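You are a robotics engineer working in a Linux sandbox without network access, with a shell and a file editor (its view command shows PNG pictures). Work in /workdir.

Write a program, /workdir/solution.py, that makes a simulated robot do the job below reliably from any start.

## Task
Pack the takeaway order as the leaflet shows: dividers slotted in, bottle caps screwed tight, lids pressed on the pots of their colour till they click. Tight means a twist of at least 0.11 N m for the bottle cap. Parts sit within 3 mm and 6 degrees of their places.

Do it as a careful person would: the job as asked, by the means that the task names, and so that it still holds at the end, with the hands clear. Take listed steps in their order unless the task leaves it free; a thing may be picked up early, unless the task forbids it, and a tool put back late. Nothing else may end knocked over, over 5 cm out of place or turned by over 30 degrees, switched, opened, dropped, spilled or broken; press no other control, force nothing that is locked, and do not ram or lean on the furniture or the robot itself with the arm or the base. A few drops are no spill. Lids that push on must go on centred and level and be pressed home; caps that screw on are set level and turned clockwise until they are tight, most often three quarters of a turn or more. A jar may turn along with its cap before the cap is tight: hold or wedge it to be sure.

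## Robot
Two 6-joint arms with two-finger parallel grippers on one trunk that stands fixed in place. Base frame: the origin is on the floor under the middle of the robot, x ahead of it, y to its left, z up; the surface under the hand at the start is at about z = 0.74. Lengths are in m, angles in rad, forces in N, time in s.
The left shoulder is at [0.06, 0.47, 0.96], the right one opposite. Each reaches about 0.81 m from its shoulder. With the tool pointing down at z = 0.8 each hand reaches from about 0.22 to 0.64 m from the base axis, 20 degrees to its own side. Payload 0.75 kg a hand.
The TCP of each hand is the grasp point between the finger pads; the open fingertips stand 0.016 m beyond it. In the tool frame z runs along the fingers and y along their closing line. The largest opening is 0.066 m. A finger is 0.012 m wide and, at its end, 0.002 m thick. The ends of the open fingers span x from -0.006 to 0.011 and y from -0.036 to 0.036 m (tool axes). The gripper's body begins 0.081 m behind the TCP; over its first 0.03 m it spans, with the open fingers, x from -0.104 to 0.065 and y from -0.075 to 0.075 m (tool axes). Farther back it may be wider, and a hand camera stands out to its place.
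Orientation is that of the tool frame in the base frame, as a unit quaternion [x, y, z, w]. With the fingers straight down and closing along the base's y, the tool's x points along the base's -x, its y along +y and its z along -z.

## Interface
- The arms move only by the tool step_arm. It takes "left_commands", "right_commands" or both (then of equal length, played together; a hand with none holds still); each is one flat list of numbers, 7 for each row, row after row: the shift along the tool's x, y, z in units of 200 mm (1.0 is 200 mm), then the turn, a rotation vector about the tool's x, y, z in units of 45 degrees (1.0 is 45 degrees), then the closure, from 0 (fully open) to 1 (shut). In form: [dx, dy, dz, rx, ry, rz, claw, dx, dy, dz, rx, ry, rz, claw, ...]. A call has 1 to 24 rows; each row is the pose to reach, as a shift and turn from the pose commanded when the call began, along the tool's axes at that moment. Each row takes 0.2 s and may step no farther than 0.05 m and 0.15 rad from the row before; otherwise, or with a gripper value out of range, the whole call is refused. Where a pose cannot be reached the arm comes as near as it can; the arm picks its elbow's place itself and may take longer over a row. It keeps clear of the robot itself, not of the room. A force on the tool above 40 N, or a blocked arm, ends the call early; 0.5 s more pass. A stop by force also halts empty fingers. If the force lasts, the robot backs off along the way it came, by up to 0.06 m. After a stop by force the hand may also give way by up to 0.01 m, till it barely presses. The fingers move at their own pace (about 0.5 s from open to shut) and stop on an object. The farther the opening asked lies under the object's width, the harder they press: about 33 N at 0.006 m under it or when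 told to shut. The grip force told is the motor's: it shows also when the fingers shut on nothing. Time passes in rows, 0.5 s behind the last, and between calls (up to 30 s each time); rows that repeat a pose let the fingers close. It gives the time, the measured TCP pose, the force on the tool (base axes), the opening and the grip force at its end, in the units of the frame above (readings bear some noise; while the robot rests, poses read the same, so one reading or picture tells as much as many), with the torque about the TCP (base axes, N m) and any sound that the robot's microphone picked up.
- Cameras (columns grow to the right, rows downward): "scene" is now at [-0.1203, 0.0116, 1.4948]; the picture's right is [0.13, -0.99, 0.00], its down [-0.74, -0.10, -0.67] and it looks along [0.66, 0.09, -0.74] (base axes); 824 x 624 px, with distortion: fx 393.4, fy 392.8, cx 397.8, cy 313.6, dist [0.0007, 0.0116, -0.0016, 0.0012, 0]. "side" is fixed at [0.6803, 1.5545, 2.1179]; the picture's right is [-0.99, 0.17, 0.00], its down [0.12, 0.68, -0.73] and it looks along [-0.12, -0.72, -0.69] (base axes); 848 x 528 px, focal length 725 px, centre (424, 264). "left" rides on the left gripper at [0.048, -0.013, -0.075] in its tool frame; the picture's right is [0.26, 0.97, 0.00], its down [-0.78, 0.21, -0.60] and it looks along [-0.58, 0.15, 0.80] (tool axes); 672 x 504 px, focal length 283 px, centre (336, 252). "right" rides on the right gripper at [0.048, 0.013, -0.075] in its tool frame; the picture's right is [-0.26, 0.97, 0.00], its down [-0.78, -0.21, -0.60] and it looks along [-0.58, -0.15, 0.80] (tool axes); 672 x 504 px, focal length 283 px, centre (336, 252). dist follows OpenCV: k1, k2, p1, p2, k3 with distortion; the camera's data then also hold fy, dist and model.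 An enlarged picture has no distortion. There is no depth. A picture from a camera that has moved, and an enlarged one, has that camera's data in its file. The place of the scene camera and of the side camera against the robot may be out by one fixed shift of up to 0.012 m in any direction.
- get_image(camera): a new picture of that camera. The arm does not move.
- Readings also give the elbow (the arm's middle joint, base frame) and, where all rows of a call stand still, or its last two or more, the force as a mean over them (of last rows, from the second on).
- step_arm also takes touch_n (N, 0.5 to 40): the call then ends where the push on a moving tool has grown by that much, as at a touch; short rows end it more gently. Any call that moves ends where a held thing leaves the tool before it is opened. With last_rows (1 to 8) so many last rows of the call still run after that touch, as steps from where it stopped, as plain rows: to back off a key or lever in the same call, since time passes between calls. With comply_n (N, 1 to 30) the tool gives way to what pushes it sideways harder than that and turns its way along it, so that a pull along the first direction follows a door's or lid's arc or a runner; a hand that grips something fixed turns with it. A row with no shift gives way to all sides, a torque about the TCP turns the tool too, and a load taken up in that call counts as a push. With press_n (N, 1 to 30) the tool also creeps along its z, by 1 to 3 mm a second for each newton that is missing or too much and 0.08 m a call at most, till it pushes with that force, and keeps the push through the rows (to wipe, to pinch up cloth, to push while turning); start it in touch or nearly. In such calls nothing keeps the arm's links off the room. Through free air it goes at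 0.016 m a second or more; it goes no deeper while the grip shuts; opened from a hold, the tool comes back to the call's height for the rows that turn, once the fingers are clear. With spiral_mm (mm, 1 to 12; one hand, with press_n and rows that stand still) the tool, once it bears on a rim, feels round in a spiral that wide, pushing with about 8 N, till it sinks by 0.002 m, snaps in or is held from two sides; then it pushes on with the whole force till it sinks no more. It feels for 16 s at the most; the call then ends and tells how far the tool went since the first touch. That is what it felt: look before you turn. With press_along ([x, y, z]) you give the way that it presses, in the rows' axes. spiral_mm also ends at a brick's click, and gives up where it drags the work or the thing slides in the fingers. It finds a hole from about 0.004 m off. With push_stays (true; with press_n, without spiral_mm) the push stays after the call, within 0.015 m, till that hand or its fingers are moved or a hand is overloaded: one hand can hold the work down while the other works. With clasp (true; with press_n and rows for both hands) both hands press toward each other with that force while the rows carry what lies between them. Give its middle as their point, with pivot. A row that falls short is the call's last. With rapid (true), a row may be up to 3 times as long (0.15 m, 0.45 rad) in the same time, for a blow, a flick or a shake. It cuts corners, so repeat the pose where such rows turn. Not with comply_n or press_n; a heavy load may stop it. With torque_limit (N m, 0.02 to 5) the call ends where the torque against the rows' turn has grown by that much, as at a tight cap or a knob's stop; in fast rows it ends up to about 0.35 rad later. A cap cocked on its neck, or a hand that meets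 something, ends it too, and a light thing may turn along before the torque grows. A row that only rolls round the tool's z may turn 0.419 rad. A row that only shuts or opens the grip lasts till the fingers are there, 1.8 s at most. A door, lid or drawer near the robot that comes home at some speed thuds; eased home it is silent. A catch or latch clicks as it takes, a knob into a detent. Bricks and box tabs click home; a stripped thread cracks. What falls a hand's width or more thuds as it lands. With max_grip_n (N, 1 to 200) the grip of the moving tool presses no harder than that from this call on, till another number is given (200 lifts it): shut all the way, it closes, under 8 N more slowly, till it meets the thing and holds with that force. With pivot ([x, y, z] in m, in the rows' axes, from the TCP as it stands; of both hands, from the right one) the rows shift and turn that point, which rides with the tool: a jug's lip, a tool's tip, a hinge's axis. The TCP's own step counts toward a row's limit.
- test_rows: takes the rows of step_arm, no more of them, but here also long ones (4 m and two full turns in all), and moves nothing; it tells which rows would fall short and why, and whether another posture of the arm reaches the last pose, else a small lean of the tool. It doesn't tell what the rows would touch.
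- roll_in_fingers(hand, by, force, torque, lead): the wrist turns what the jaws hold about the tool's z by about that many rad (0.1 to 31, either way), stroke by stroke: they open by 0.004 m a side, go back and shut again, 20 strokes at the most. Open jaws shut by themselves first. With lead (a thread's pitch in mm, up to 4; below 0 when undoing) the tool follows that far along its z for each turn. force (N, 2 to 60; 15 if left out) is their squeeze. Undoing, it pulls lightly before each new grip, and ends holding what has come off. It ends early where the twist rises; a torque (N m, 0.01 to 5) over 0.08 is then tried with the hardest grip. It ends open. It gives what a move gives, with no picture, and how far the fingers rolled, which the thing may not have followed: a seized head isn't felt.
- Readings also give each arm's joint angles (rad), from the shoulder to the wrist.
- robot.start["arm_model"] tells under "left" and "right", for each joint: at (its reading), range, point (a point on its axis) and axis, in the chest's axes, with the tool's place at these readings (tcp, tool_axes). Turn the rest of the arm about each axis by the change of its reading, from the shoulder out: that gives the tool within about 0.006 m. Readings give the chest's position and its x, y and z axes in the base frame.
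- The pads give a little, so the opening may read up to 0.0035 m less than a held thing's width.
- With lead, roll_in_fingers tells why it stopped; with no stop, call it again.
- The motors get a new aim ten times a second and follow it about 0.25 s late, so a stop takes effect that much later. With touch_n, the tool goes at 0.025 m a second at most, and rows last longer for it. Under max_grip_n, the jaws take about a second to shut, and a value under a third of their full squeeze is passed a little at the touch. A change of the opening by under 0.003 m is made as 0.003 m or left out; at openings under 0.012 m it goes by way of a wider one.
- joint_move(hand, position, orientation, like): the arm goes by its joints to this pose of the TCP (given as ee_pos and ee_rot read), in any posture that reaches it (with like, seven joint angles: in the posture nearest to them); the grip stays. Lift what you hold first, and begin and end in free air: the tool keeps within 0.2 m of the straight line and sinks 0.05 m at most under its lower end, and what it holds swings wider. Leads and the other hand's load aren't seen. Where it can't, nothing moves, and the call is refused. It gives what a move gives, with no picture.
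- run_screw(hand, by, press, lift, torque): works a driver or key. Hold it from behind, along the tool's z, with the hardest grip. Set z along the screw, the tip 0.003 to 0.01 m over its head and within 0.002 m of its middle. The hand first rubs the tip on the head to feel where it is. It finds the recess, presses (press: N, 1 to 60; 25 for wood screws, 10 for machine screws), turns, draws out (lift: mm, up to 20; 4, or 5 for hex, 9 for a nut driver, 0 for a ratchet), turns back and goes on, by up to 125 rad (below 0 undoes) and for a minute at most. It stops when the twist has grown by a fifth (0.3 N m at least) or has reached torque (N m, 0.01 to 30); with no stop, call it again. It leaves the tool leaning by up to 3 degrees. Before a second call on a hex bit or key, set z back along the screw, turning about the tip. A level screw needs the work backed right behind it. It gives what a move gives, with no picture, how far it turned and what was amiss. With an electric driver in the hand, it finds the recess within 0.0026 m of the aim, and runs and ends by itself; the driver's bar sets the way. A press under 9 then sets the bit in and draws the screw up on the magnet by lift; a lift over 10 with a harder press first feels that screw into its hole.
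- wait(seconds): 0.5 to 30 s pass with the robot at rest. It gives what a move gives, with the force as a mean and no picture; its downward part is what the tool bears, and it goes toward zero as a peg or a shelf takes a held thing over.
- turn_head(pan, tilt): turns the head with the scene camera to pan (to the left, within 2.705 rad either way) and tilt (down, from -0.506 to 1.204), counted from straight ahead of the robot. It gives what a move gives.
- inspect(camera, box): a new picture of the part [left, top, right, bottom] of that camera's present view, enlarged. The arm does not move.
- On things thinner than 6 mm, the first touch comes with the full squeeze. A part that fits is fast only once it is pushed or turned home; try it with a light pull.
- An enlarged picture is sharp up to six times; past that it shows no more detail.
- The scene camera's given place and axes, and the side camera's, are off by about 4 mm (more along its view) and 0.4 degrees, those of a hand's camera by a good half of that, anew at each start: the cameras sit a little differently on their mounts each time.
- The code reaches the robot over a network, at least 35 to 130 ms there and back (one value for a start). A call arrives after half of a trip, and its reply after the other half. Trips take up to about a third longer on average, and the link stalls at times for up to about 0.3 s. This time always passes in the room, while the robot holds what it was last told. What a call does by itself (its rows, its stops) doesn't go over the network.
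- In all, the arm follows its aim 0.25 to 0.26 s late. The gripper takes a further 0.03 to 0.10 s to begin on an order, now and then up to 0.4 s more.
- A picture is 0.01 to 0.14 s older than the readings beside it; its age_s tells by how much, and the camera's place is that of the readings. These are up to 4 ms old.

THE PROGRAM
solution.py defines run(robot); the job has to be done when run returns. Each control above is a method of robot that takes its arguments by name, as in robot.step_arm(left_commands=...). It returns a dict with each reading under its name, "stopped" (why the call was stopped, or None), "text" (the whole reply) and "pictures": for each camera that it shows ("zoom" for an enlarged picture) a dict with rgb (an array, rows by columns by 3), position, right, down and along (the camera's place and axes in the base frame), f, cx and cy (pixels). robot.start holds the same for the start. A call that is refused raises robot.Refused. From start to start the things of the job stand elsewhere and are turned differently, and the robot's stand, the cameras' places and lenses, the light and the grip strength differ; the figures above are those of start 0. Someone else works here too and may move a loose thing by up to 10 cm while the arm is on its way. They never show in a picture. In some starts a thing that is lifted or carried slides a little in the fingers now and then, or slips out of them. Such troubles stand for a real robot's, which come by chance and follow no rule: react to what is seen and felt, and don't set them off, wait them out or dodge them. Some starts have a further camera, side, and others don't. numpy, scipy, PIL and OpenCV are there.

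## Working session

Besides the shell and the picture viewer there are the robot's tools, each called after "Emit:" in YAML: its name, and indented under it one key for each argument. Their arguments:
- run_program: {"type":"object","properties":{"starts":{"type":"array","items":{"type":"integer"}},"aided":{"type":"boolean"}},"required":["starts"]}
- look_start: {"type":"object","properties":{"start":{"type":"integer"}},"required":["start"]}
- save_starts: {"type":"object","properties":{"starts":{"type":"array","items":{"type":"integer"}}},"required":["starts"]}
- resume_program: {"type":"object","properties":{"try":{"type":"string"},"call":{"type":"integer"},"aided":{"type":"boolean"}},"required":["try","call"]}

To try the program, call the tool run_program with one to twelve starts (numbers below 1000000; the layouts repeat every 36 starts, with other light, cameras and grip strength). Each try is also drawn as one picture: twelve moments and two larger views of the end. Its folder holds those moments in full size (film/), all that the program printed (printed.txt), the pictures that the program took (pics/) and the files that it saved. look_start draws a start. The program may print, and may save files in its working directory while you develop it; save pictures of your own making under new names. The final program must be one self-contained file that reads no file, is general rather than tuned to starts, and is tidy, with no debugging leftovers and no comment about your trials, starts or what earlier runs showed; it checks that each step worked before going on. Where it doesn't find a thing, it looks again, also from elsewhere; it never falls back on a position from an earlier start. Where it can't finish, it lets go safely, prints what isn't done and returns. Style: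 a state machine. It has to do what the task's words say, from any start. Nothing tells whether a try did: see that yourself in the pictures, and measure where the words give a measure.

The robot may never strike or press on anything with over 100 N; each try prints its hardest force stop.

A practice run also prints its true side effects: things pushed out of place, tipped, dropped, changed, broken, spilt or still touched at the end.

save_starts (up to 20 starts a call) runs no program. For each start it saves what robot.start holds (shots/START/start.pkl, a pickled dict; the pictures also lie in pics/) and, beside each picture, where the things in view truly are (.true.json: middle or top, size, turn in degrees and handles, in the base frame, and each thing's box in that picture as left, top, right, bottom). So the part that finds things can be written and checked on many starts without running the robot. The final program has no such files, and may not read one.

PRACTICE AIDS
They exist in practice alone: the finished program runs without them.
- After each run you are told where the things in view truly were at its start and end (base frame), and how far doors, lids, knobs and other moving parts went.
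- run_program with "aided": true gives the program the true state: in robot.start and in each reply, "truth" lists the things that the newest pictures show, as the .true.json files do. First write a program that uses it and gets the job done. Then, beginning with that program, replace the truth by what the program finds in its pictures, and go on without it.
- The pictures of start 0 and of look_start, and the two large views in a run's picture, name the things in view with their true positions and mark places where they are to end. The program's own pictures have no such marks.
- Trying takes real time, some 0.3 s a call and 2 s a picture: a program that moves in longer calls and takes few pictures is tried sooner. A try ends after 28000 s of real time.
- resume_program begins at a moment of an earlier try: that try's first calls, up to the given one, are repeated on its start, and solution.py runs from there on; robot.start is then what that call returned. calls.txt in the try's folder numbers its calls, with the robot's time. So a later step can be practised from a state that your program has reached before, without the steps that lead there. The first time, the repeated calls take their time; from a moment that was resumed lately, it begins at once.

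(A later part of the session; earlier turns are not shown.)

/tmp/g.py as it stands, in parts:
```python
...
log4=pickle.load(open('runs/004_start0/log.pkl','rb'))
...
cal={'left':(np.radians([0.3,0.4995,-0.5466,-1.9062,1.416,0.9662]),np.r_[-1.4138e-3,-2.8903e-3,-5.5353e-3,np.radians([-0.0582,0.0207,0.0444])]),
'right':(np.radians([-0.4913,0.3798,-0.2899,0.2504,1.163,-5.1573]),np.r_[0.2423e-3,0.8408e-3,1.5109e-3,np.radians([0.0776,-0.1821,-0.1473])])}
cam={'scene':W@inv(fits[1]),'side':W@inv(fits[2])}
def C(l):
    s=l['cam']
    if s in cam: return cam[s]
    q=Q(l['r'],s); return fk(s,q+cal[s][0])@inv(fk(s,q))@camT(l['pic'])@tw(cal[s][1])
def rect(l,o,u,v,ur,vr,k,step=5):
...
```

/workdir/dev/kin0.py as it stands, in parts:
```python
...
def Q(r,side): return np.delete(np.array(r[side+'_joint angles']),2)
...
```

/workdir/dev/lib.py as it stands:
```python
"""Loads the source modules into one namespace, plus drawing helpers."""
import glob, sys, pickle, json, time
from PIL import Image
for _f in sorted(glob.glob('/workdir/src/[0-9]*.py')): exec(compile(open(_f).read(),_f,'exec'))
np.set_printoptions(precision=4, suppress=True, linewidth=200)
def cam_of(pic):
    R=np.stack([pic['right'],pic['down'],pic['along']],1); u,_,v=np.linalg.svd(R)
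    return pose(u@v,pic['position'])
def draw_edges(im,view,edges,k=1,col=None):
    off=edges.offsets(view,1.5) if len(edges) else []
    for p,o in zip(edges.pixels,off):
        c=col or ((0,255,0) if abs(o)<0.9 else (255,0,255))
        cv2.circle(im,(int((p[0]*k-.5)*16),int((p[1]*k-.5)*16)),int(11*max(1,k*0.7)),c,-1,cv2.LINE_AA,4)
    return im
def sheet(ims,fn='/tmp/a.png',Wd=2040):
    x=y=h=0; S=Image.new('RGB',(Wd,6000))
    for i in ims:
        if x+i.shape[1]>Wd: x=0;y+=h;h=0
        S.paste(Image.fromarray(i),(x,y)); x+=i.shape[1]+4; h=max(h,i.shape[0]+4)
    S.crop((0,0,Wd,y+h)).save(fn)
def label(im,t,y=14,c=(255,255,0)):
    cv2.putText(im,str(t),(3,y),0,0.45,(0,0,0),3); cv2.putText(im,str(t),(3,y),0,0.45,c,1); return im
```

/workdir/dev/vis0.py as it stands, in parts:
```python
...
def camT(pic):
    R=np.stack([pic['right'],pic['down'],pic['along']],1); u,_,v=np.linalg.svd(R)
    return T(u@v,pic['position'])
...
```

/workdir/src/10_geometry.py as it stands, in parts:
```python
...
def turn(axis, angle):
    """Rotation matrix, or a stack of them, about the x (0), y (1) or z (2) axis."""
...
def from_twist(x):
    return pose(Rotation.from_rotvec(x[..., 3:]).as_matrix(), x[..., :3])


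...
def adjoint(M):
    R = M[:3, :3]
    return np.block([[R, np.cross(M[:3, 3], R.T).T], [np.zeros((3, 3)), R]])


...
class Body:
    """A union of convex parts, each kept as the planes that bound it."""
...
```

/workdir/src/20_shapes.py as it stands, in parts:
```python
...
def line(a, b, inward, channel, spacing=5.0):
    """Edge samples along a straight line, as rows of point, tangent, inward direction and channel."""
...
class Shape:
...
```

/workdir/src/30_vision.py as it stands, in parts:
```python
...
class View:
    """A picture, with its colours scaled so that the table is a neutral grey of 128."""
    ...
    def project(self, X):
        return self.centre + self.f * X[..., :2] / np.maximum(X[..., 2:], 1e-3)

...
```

View /tmp/a.png

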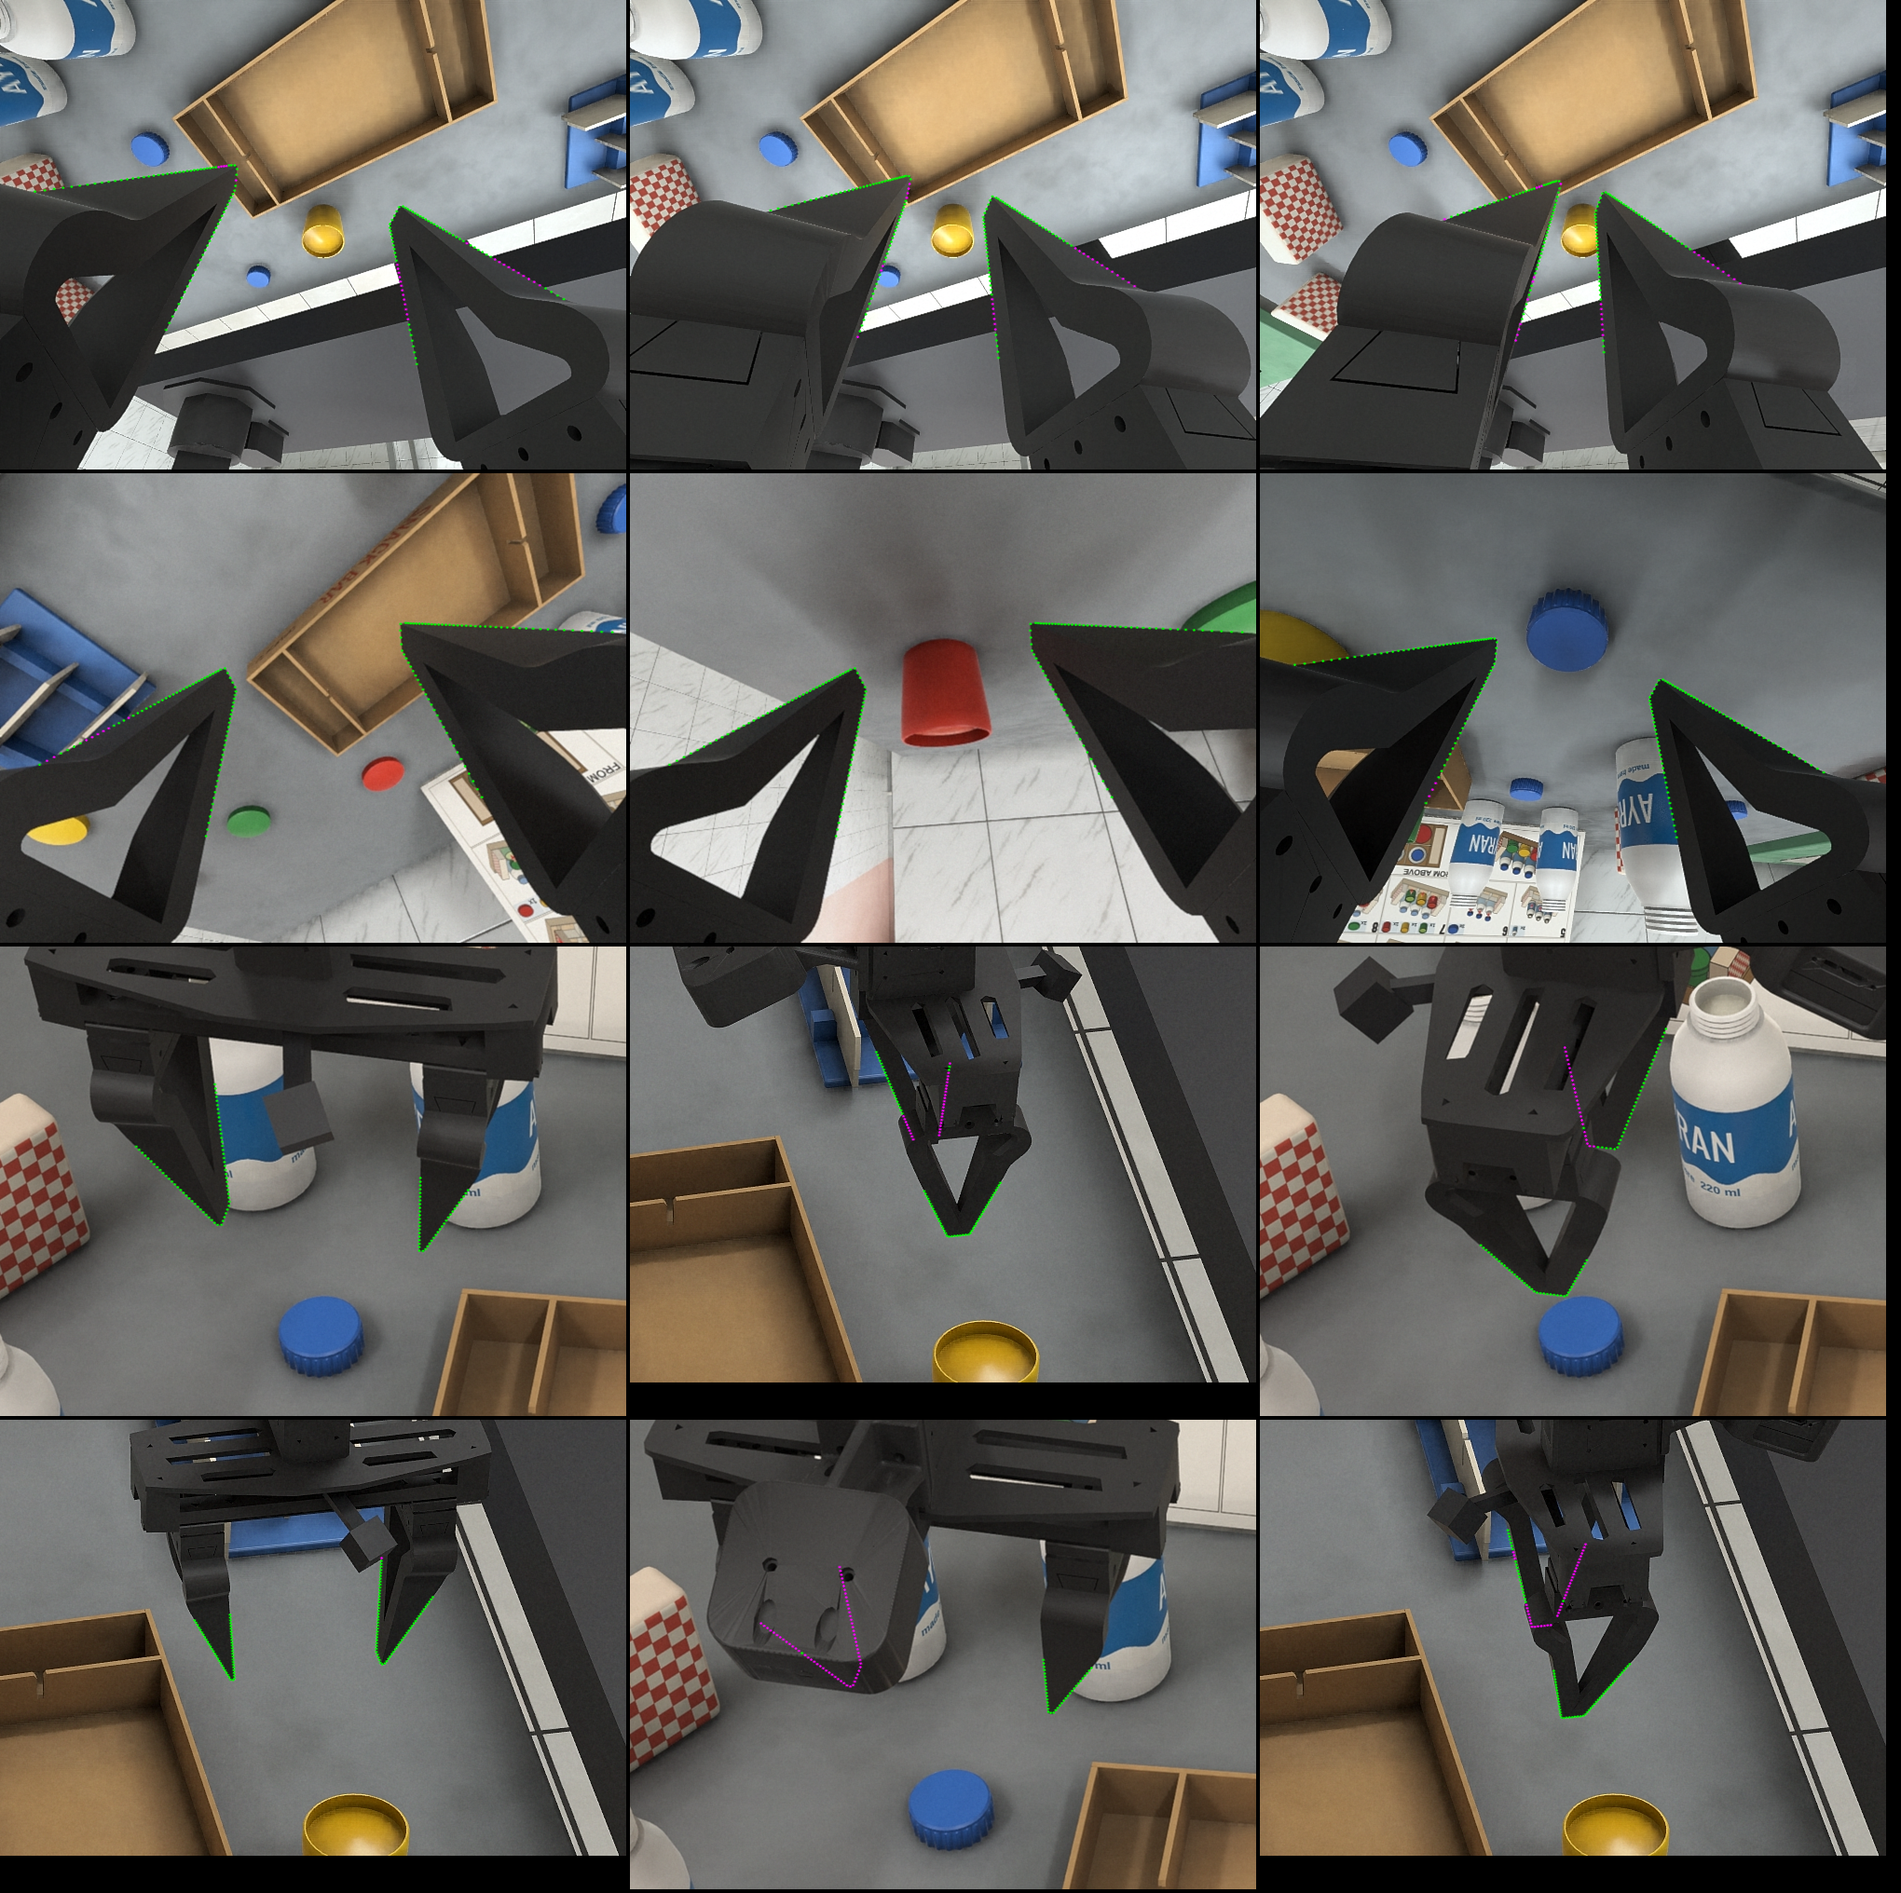

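```bash
cd /workdir/src && cat > 40_kinematics.py <<'E'


# -------------------------------------------------------------------------------------------------- kinematics

SIDES = {'left': 1, 'right': -1}
UPPER_ARM = np.array([0.06, 0.0, 0.3])
FOREARM = 0.3
HAND = 0.2
OPENING = 66 * MM
JOINT_LOW = np.array([-3.0, -1.75, 0.56, -2.9, 0.25, -2.9])
JOINT_HIGH = np.array([3.0, 1.17, 2.9, 2.9, 2.1, 2.9])
WRIST_TO_TOOL = np.array([[0, 0, 1], [0, 1, 0], [-1, 0, 0.0]])
CAMERA_MOUNTS = {'left': [0.0479, -0.0126, -0.0755, -0.5432, -0.4187, 1.2648],
                 'right': [0.0479, 0.0128, -0.0757, -0.4477, -0.5833, 1.7590]}

# One finger, from its tip's inner face outwards, and the rest of the hand, in the tool's frame.
FINGERTIP = np.array([[-1.4, 0, 16], [8.6, 0, 16], [8.6, 1.6, 16], [-1.4, 1.6, 16], [-22.1, 5.6, -42],
                      [15.6, 5.3, -42], [20.1, 27.4, -42], [-23.5, 27.4, -42]]) * MM
KNUCKLE = np.concatenate([FINGERTIP[4:], box((-28, 31), (6.5, 29), (-52, -59)), box((-24, 24), (7, 30), (-82, -83))])
PALM = (box((-30, 28), (-76, 76), (-81, -104)), box((-42, 42), (-20, 20), (-92, -106)),
        box((-26, 26), (-26, 26), (-104, -215)), box((-116, -58), (-23, 23), (-84, -142)),
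        box((-60, -20), (-14, 14), (-108, -142)))
FINGER_SHAPES = {s: Shape(Body(FINGERTIP * [1, s, 1]), 'dark', ((FINGERTIP * [1, s, 1], ((-30, 20, DARK),)),))
                 for s in (1, -1)}
FINGER_BODIES = {s: Body(FINGERTIP * [1, s, 1], KNUCKLE * [1, s, 1]) for s in (1, -1)}
PALM_BODY = Body(*PALM)
LENS_HOUSING = {name: box((40, 66), (-s * 30, s * 4), (-66, -98)) for name, s in SIDES.items()}
FOREARM_BODY = Body(box((-30, 200), (-28, 28), (-28, 28)), box((200, 320), (-34, 34), (-30, 30)))
UPPER_ARM_BODY = Body(box((-25, 25), (-30, 30), (-30, 300)), box((-25, 90), (-40, 40), (240, 330)))


def shoulder(side):
    return np.array([0.06, 0.47 * side, 0.96])


def link_poses(side, q):
    """Poses of upper arm, forearm and tool, and the six joints' axes and points on them."""
    R1 = turn(2, -side * q[0]) @ turn(1, q[1])
    R2 = R1 @ turn(1, q[2] - np.pi / 2)
    R3 = R2 @ turn(0, -side * q[3])
    R5 = R3 @ turn(1, q[4]) @ turn(0, -side * q[5])
    p0 = shoulder(side)
    elbow = p0 + R1 @ UPPER_ARM
    wrist = elbow + FOREARM * R2[:, 0]
    axes = np.array([[0, 0, -side], R1[:, 1], R1[:, 1], -side * R2[:, 0], R3[:, 1], -side * R5[:, 0]])
    tool = pose(R5 @ WRIST_TO_TOOL, wrist + HAND * R5[:, 0])
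    return pose(R1, p0), pose(R3, elbow), tool, axes, np.array([p0, p0, elbow, wrist, wrist, wrist])


def forward(side, q):
    return link_poses(side, q)[2]


def inverse(side, tools):
    """Joint angles, elbow up and wrist bent down, for a tool pose or a stack of them."""
    w = tools[..., :3, 3] - HAND * tools[..., :3, 2] - shoulder(side)
    upper, kink = norm(UPPER_ARM), np.arctan2(UPPER_ARM[0], UPPER_ARM[2])
    bend = np.arccos(np.clip(((w ** 2).sum(-1) - upper ** 2 - FOREARM ** 2) / (2 * upper * FOREARM), -1, 1))
    heading = np.arctan2(w[..., 1], w[..., 0])
    q1 = (np.arctan2(np.hypot(w[..., 0], w[..., 1]), w[..., 2]) - kink
          - np.arctan2(FOREARM * np.sin(bend), upper + FOREARM * np.cos(bend)))
    forearm = turn(2, heading) @ turn(1, q1 + bend + kink - np.pi / 2)
    M = np.swapaxes(forearm, -1, -2) @ tools[..., :3, :3] @ WRIST_TO_TOOL.T
    return np.stack([-side * heading, q1, bend + kink, -side * np.arctan2(M[..., 1, 0], -M[..., 2, 0]),
                     np.arccos(np.clip(M[..., 0, 0], -1, 1)), -side * np.arctan2(M[..., 0, 1], M[..., 0, 2])], -1)


def pointing(heading, lean):
    """A tool that points down, leaning towards the heading, and closes along a level line."""
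    return turn(2, heading) @ turn(1, -np.asarray(lean)) @ np.diag([-1.0, 1.0, -1.0])
E
cat > 50_belief.py <<'E'


# ------------------------------------------------------------------------------------------------------ belief

def sigmas(across, up, tilt, yaw):
    """Standard deviations of a twist, from millimetres and degrees."""
    return np.array([across * MM, across * MM, up * MM, tilt * DEG, tilt * DEG, yaw * DEG])


class Filter:
    """Error-state Kalman filter over blocks of six values."""

    def __init__(self):
        self.cov = np.zeros((0, 0))
        self.blocks = []

    def add(self, block, sigma):
        block.span = slice(len(self.cov), len(self.cov) + 6)
        self.blocks.append(block)
        self.cov = np.pad(self.cov, (0, 6))
        self.loosen(block, sigma)

    def loosen(self, block, sigma, keep=1.0):
        """Adds uncertainty to a block, of which only the share `keep` is remembered."""
        self.cov[block.span] *= keep
        self.cov[:, block.span] *= keep
        self.cov[block.span, block.span] += np.diag(np.square(sigma))

    def update(self, A, weight, pull):
        cross = self.cov @ A.T
        gain = cross @ inv(np.eye(6) + weight @ A @ cross)
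        self.cov -= gain @ weight @ cross.T
        self.cov = (self.cov + self.cov.T) / 2
        change = gain @ pull
        for block in self.blocks:
            block.nudge(change[block.span])


class JointError:
    """By how much an arm's joints truly stand beyond their readings."""

    def __init__(self, belief, sigma):
        self.value = np.zeros(6)
        belief.add(self, sigma)

    def nudge(self, change):
        self.value = self.value + change


class Frame:
    """An uncertain pose, in the base frame or in that of the hand that carries it."""

    def __init__(self, belief, local, sigma, hand=None):
        self.local, self.hand = local, hand
        belief.add(self, sigma)

    def nudge(self, change):
        self.local = self.local @ from_twist(change)

    @property
    def pose(self):
        return self.local if self.hand is None else self.hand.tool @ self.local

    def sensitivity(self, size):
        """How the filter's values move this frame, as twists in the base frame."""
        J = np.zeros((6, size)) if self.hand is None else self.hand.sensitivity(size)
        J[:, self.span] = adjoint(self.pose)
        return J


class Thing(Frame):
    def __init__(self, belief, kind):
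        super().__init__(belief, np.eye(4), sigmas(1, 1, 1, 1))
        self.kind, self.shape = kind, SHAPES[kind]
        self.known = False          # whether its pose can be trusted
        self.slot = None            # its place in the carrier, once it is there
        self.fit = None             # how it showed in the latest picture that should have shown it


class Camera(Frame):
    def __init__(self, belief, name, local, sigma, hand=None):
        super().__init__(belief, local, sigma, hand)
        self.name = name
        self.lens = self.grey = None
E
cd /workdir; cat > /tmp/f4.py <<'E'
import sys; sys.path.insert(0,'/tmp'); sys.path.insert(0,'dev')
from g import *
import lib
from lib import View,sheet,PALM,KNUCKLE,FINGERTIP,LENS_HOUSING,FOREARM_BODY,UPPER_ARM_BODY,link_poses,inverse
ims=[]
for k in (16,17,20,21,24,25,14,15,0):
    l=log4[k]; v=View(l['pic'],np.array([128.]*3)); im=(255*(l['pic']['rgb']/255.)**0.6).astype('u1')
    for side,sg in (('left',1),('right',-1)):
        q=Q(l['r'],side)+cal[side][0]; U,F,M,_,_=link_poses(sg,q); w=l['r'][side+'_grip_width']
        assert abs(inverse(sg,M)-q).max()<1e-6
        P=[ap(M,p) for p in PALM+(LENS_HOUSING[side],)]+[ap(M,(p+[0,w/2,0])*[1,s,1]) for p in (KNUCKLE,) for s in (1,-1)]+[ap(F,p) for p in FOREARM_BODY.parts]+[ap(U,p) for p in UPPER_ARM_BODY.parts]
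        for j,p in enumerate(P):
            X=ap(inv(C(l)),p)
            if X[:,2].min()>0.05: cv2.polylines(im,[cv2.convexHull(v.project(X).astype('f4')).astype('i4')],True,[(255,0,0),(0,255,0),(0,255,255),(255,255,0),(255,0,255)][j%5],1,cv2.LINE_AA)
    ims.append(cv2.resize(im,None,fx=.8,fy=.8,interpolation=cv2.INTER_AREA))
sheet(ims)
E
python3 /tmp/f4.py
```

```text
(no output)
```

View /tmp/a.png

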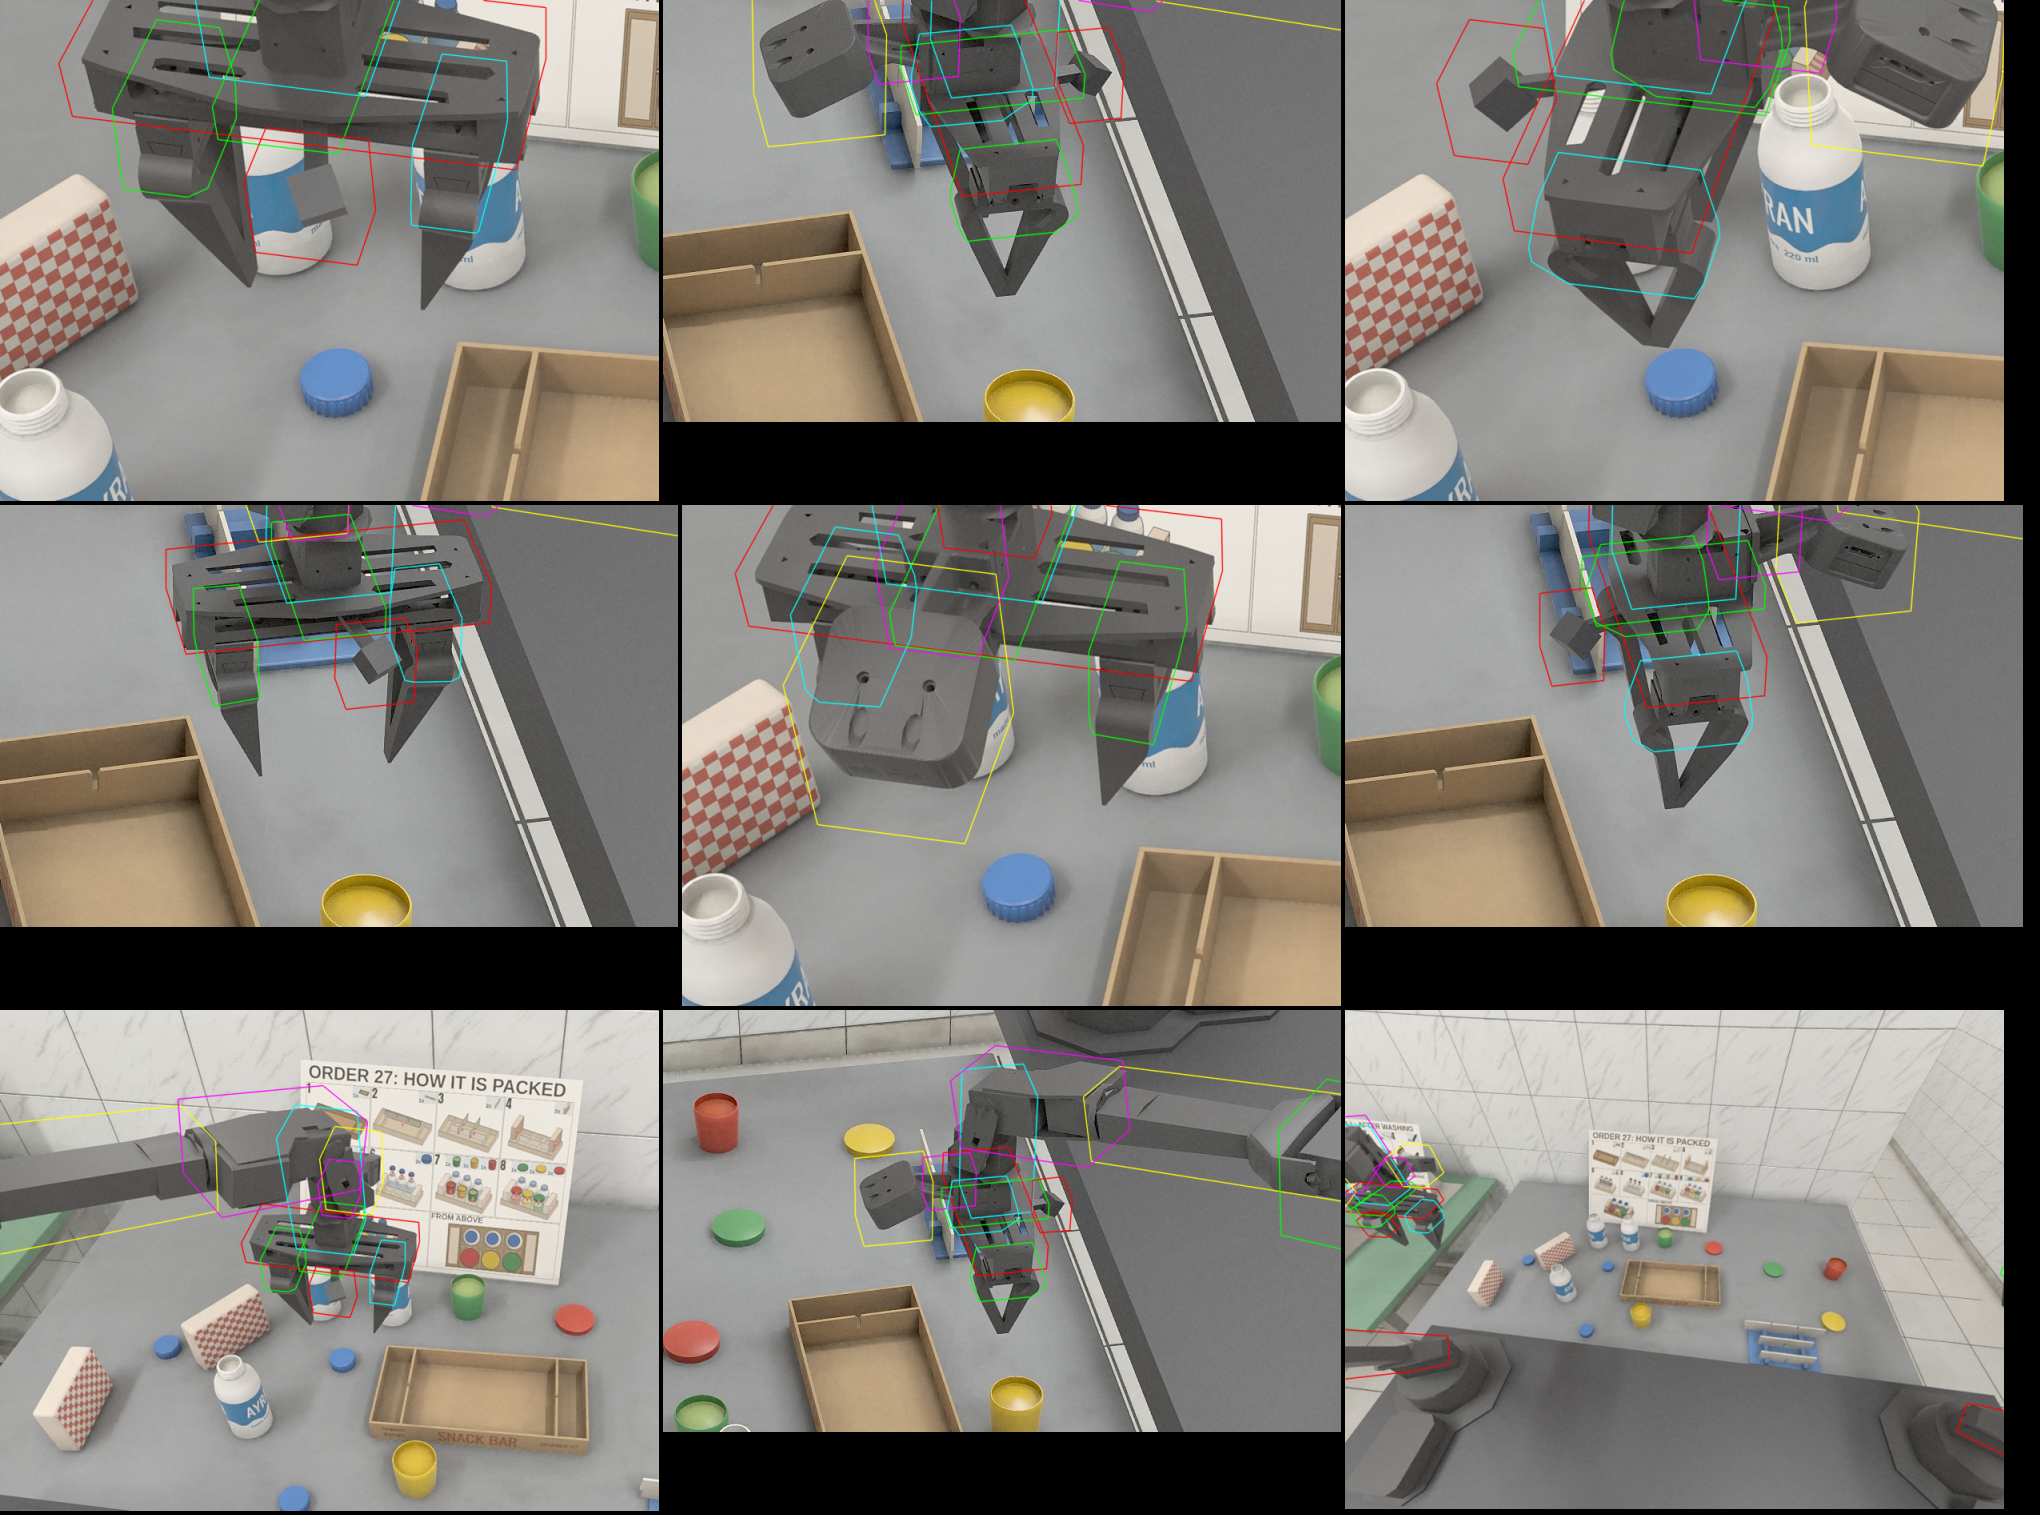

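```bash
cd /workdir; cat > /tmp/f5.py <<'E'
import sys; sys.path.insert(0,'/tmp'); sys.path.insert(0,'dev')
from g import *
st=pickle.load(open('shots/0/start.pkl','rb'))
side=dict(cam='side',pic=st['pictures']['side'])
ims=[cv2.resize(side['pic']['rgb'],None,fx=2.2,fy=2.2,interpolation=cv2.INTER_CUBIC)[:900,300:1500]]
ims+=[rect(log4[14],[0,0,0.74],[0,-1,0],[1,0,0],(-350,100),(600,750),2,10),
rect(log4[3],[0.276,-0.237,0.747],[0,1,0],[1,0,0],(-110,110),(-80,80),4,10),
rect(log4[4],[0.276,-0.237,0.747],[0,1,0],[1,0,0],(-110,110),(-80,80),4,10)]
for z in (0.82,0.84):
  for l in (log4[0],side):
    ims.append(rect(l,[0,0,z],[0,-1,0],[1,0,0],(-700,-100),(-40,260),1.5,20))
sheet(ims,Wd=2100)
E
python3 /tmp/f5.py
```

```text
(no output)
```

View /tmp/a.png

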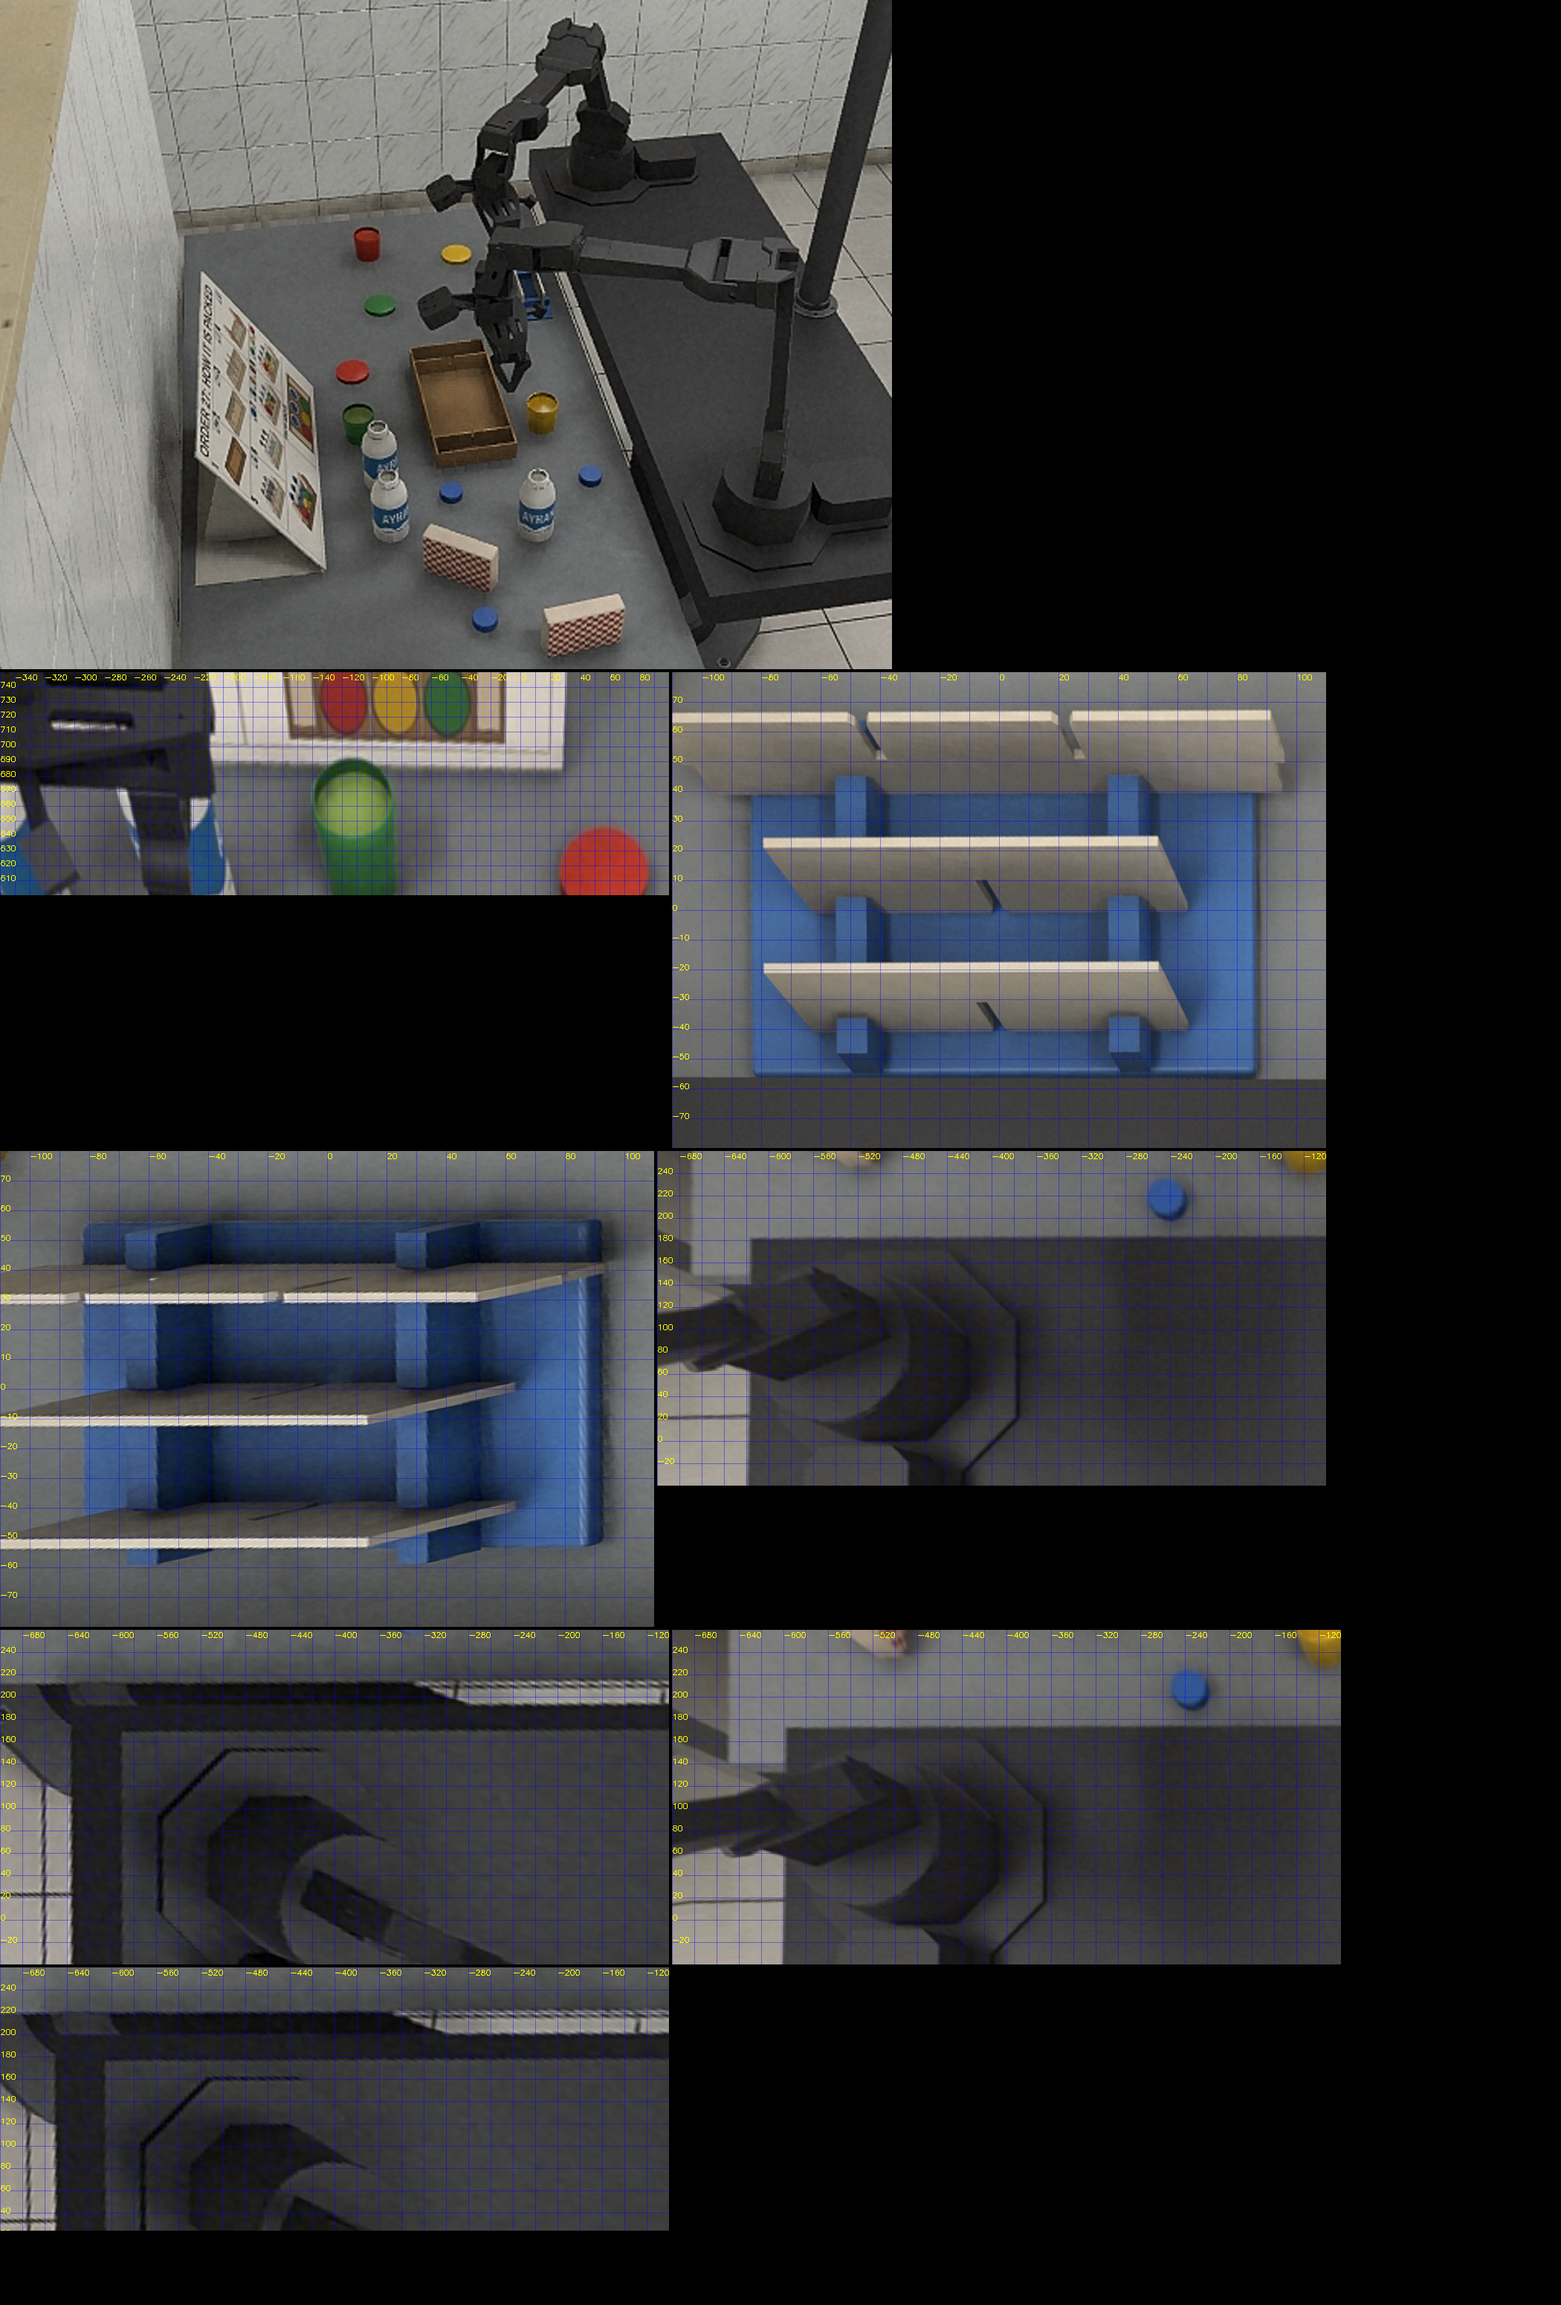

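```bash
cd /workdir; cat > /tmp/f6.py <<'E'
import sys; sys.path.insert(0,'/tmp'); sys.path.insert(0,'dev')
from g import *
st=pickle.load(open('shots/0/start.pkl','rb'))
side=dict(cam='side',pic=st['pictures']['side'])
def ray(l,u,v):
    c=C(l); d=c[:3,:3]@[(u-l['pic']['cx'])/l['pic']['f'],(v-l['pic']['cy'])/l['pic']['f'],1]; return c[:3,3],d/np.linalg.norm(d)
def tri(*rs):
    A=sum(np.eye(3)-np.outer(d,d) for o,d in rs); b=sum((np.eye(3)-np.outer(d,d))@o for o,d in rs); return np.linalg.solve(A,b)
sd=lambda u,v: ray(side,(u/0.7495+300)/2.2,v/0.7495/2.2)
sc=lambda u,v: ray(log4[14],u/0.8,(v-1010)/0.8)
for a,b in (((203,275),(583,1080)),((197,460),(302,1060)),((316,390),(558,1284))): print(tri(sd(*a),sc(*b)))
o,d=sd(328,573); print(o+d*(0.74-o[2])/d[2])
o,d=sd(198,590); print(o+d*(0.74-o[2])/d[2])
ims=[]
for s in range(12):
    p=pickle.load(open(f'shots/{s}/start.pkl','rb'))['pictures']['scene']
    cam['scene']=camT(p)
    ims.append(rect(dict(cam='scene',pic=p),[0,0,0.745],[0,-1,0],[1,0,0],(-900,800),(100,1100),0.38,100))
sheet(ims,Wd=2000)
E
python3 /tmp/f6.py
```

```text
[ 0.8318 -0.0305  1.0043]
[0.8406 0.3876 1.004 ]
[ 0.6788 -0.0264  0.7467]
[0.6898 0.3837 0.74  ]
[0.8804 0.3847 0.74  ]
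```

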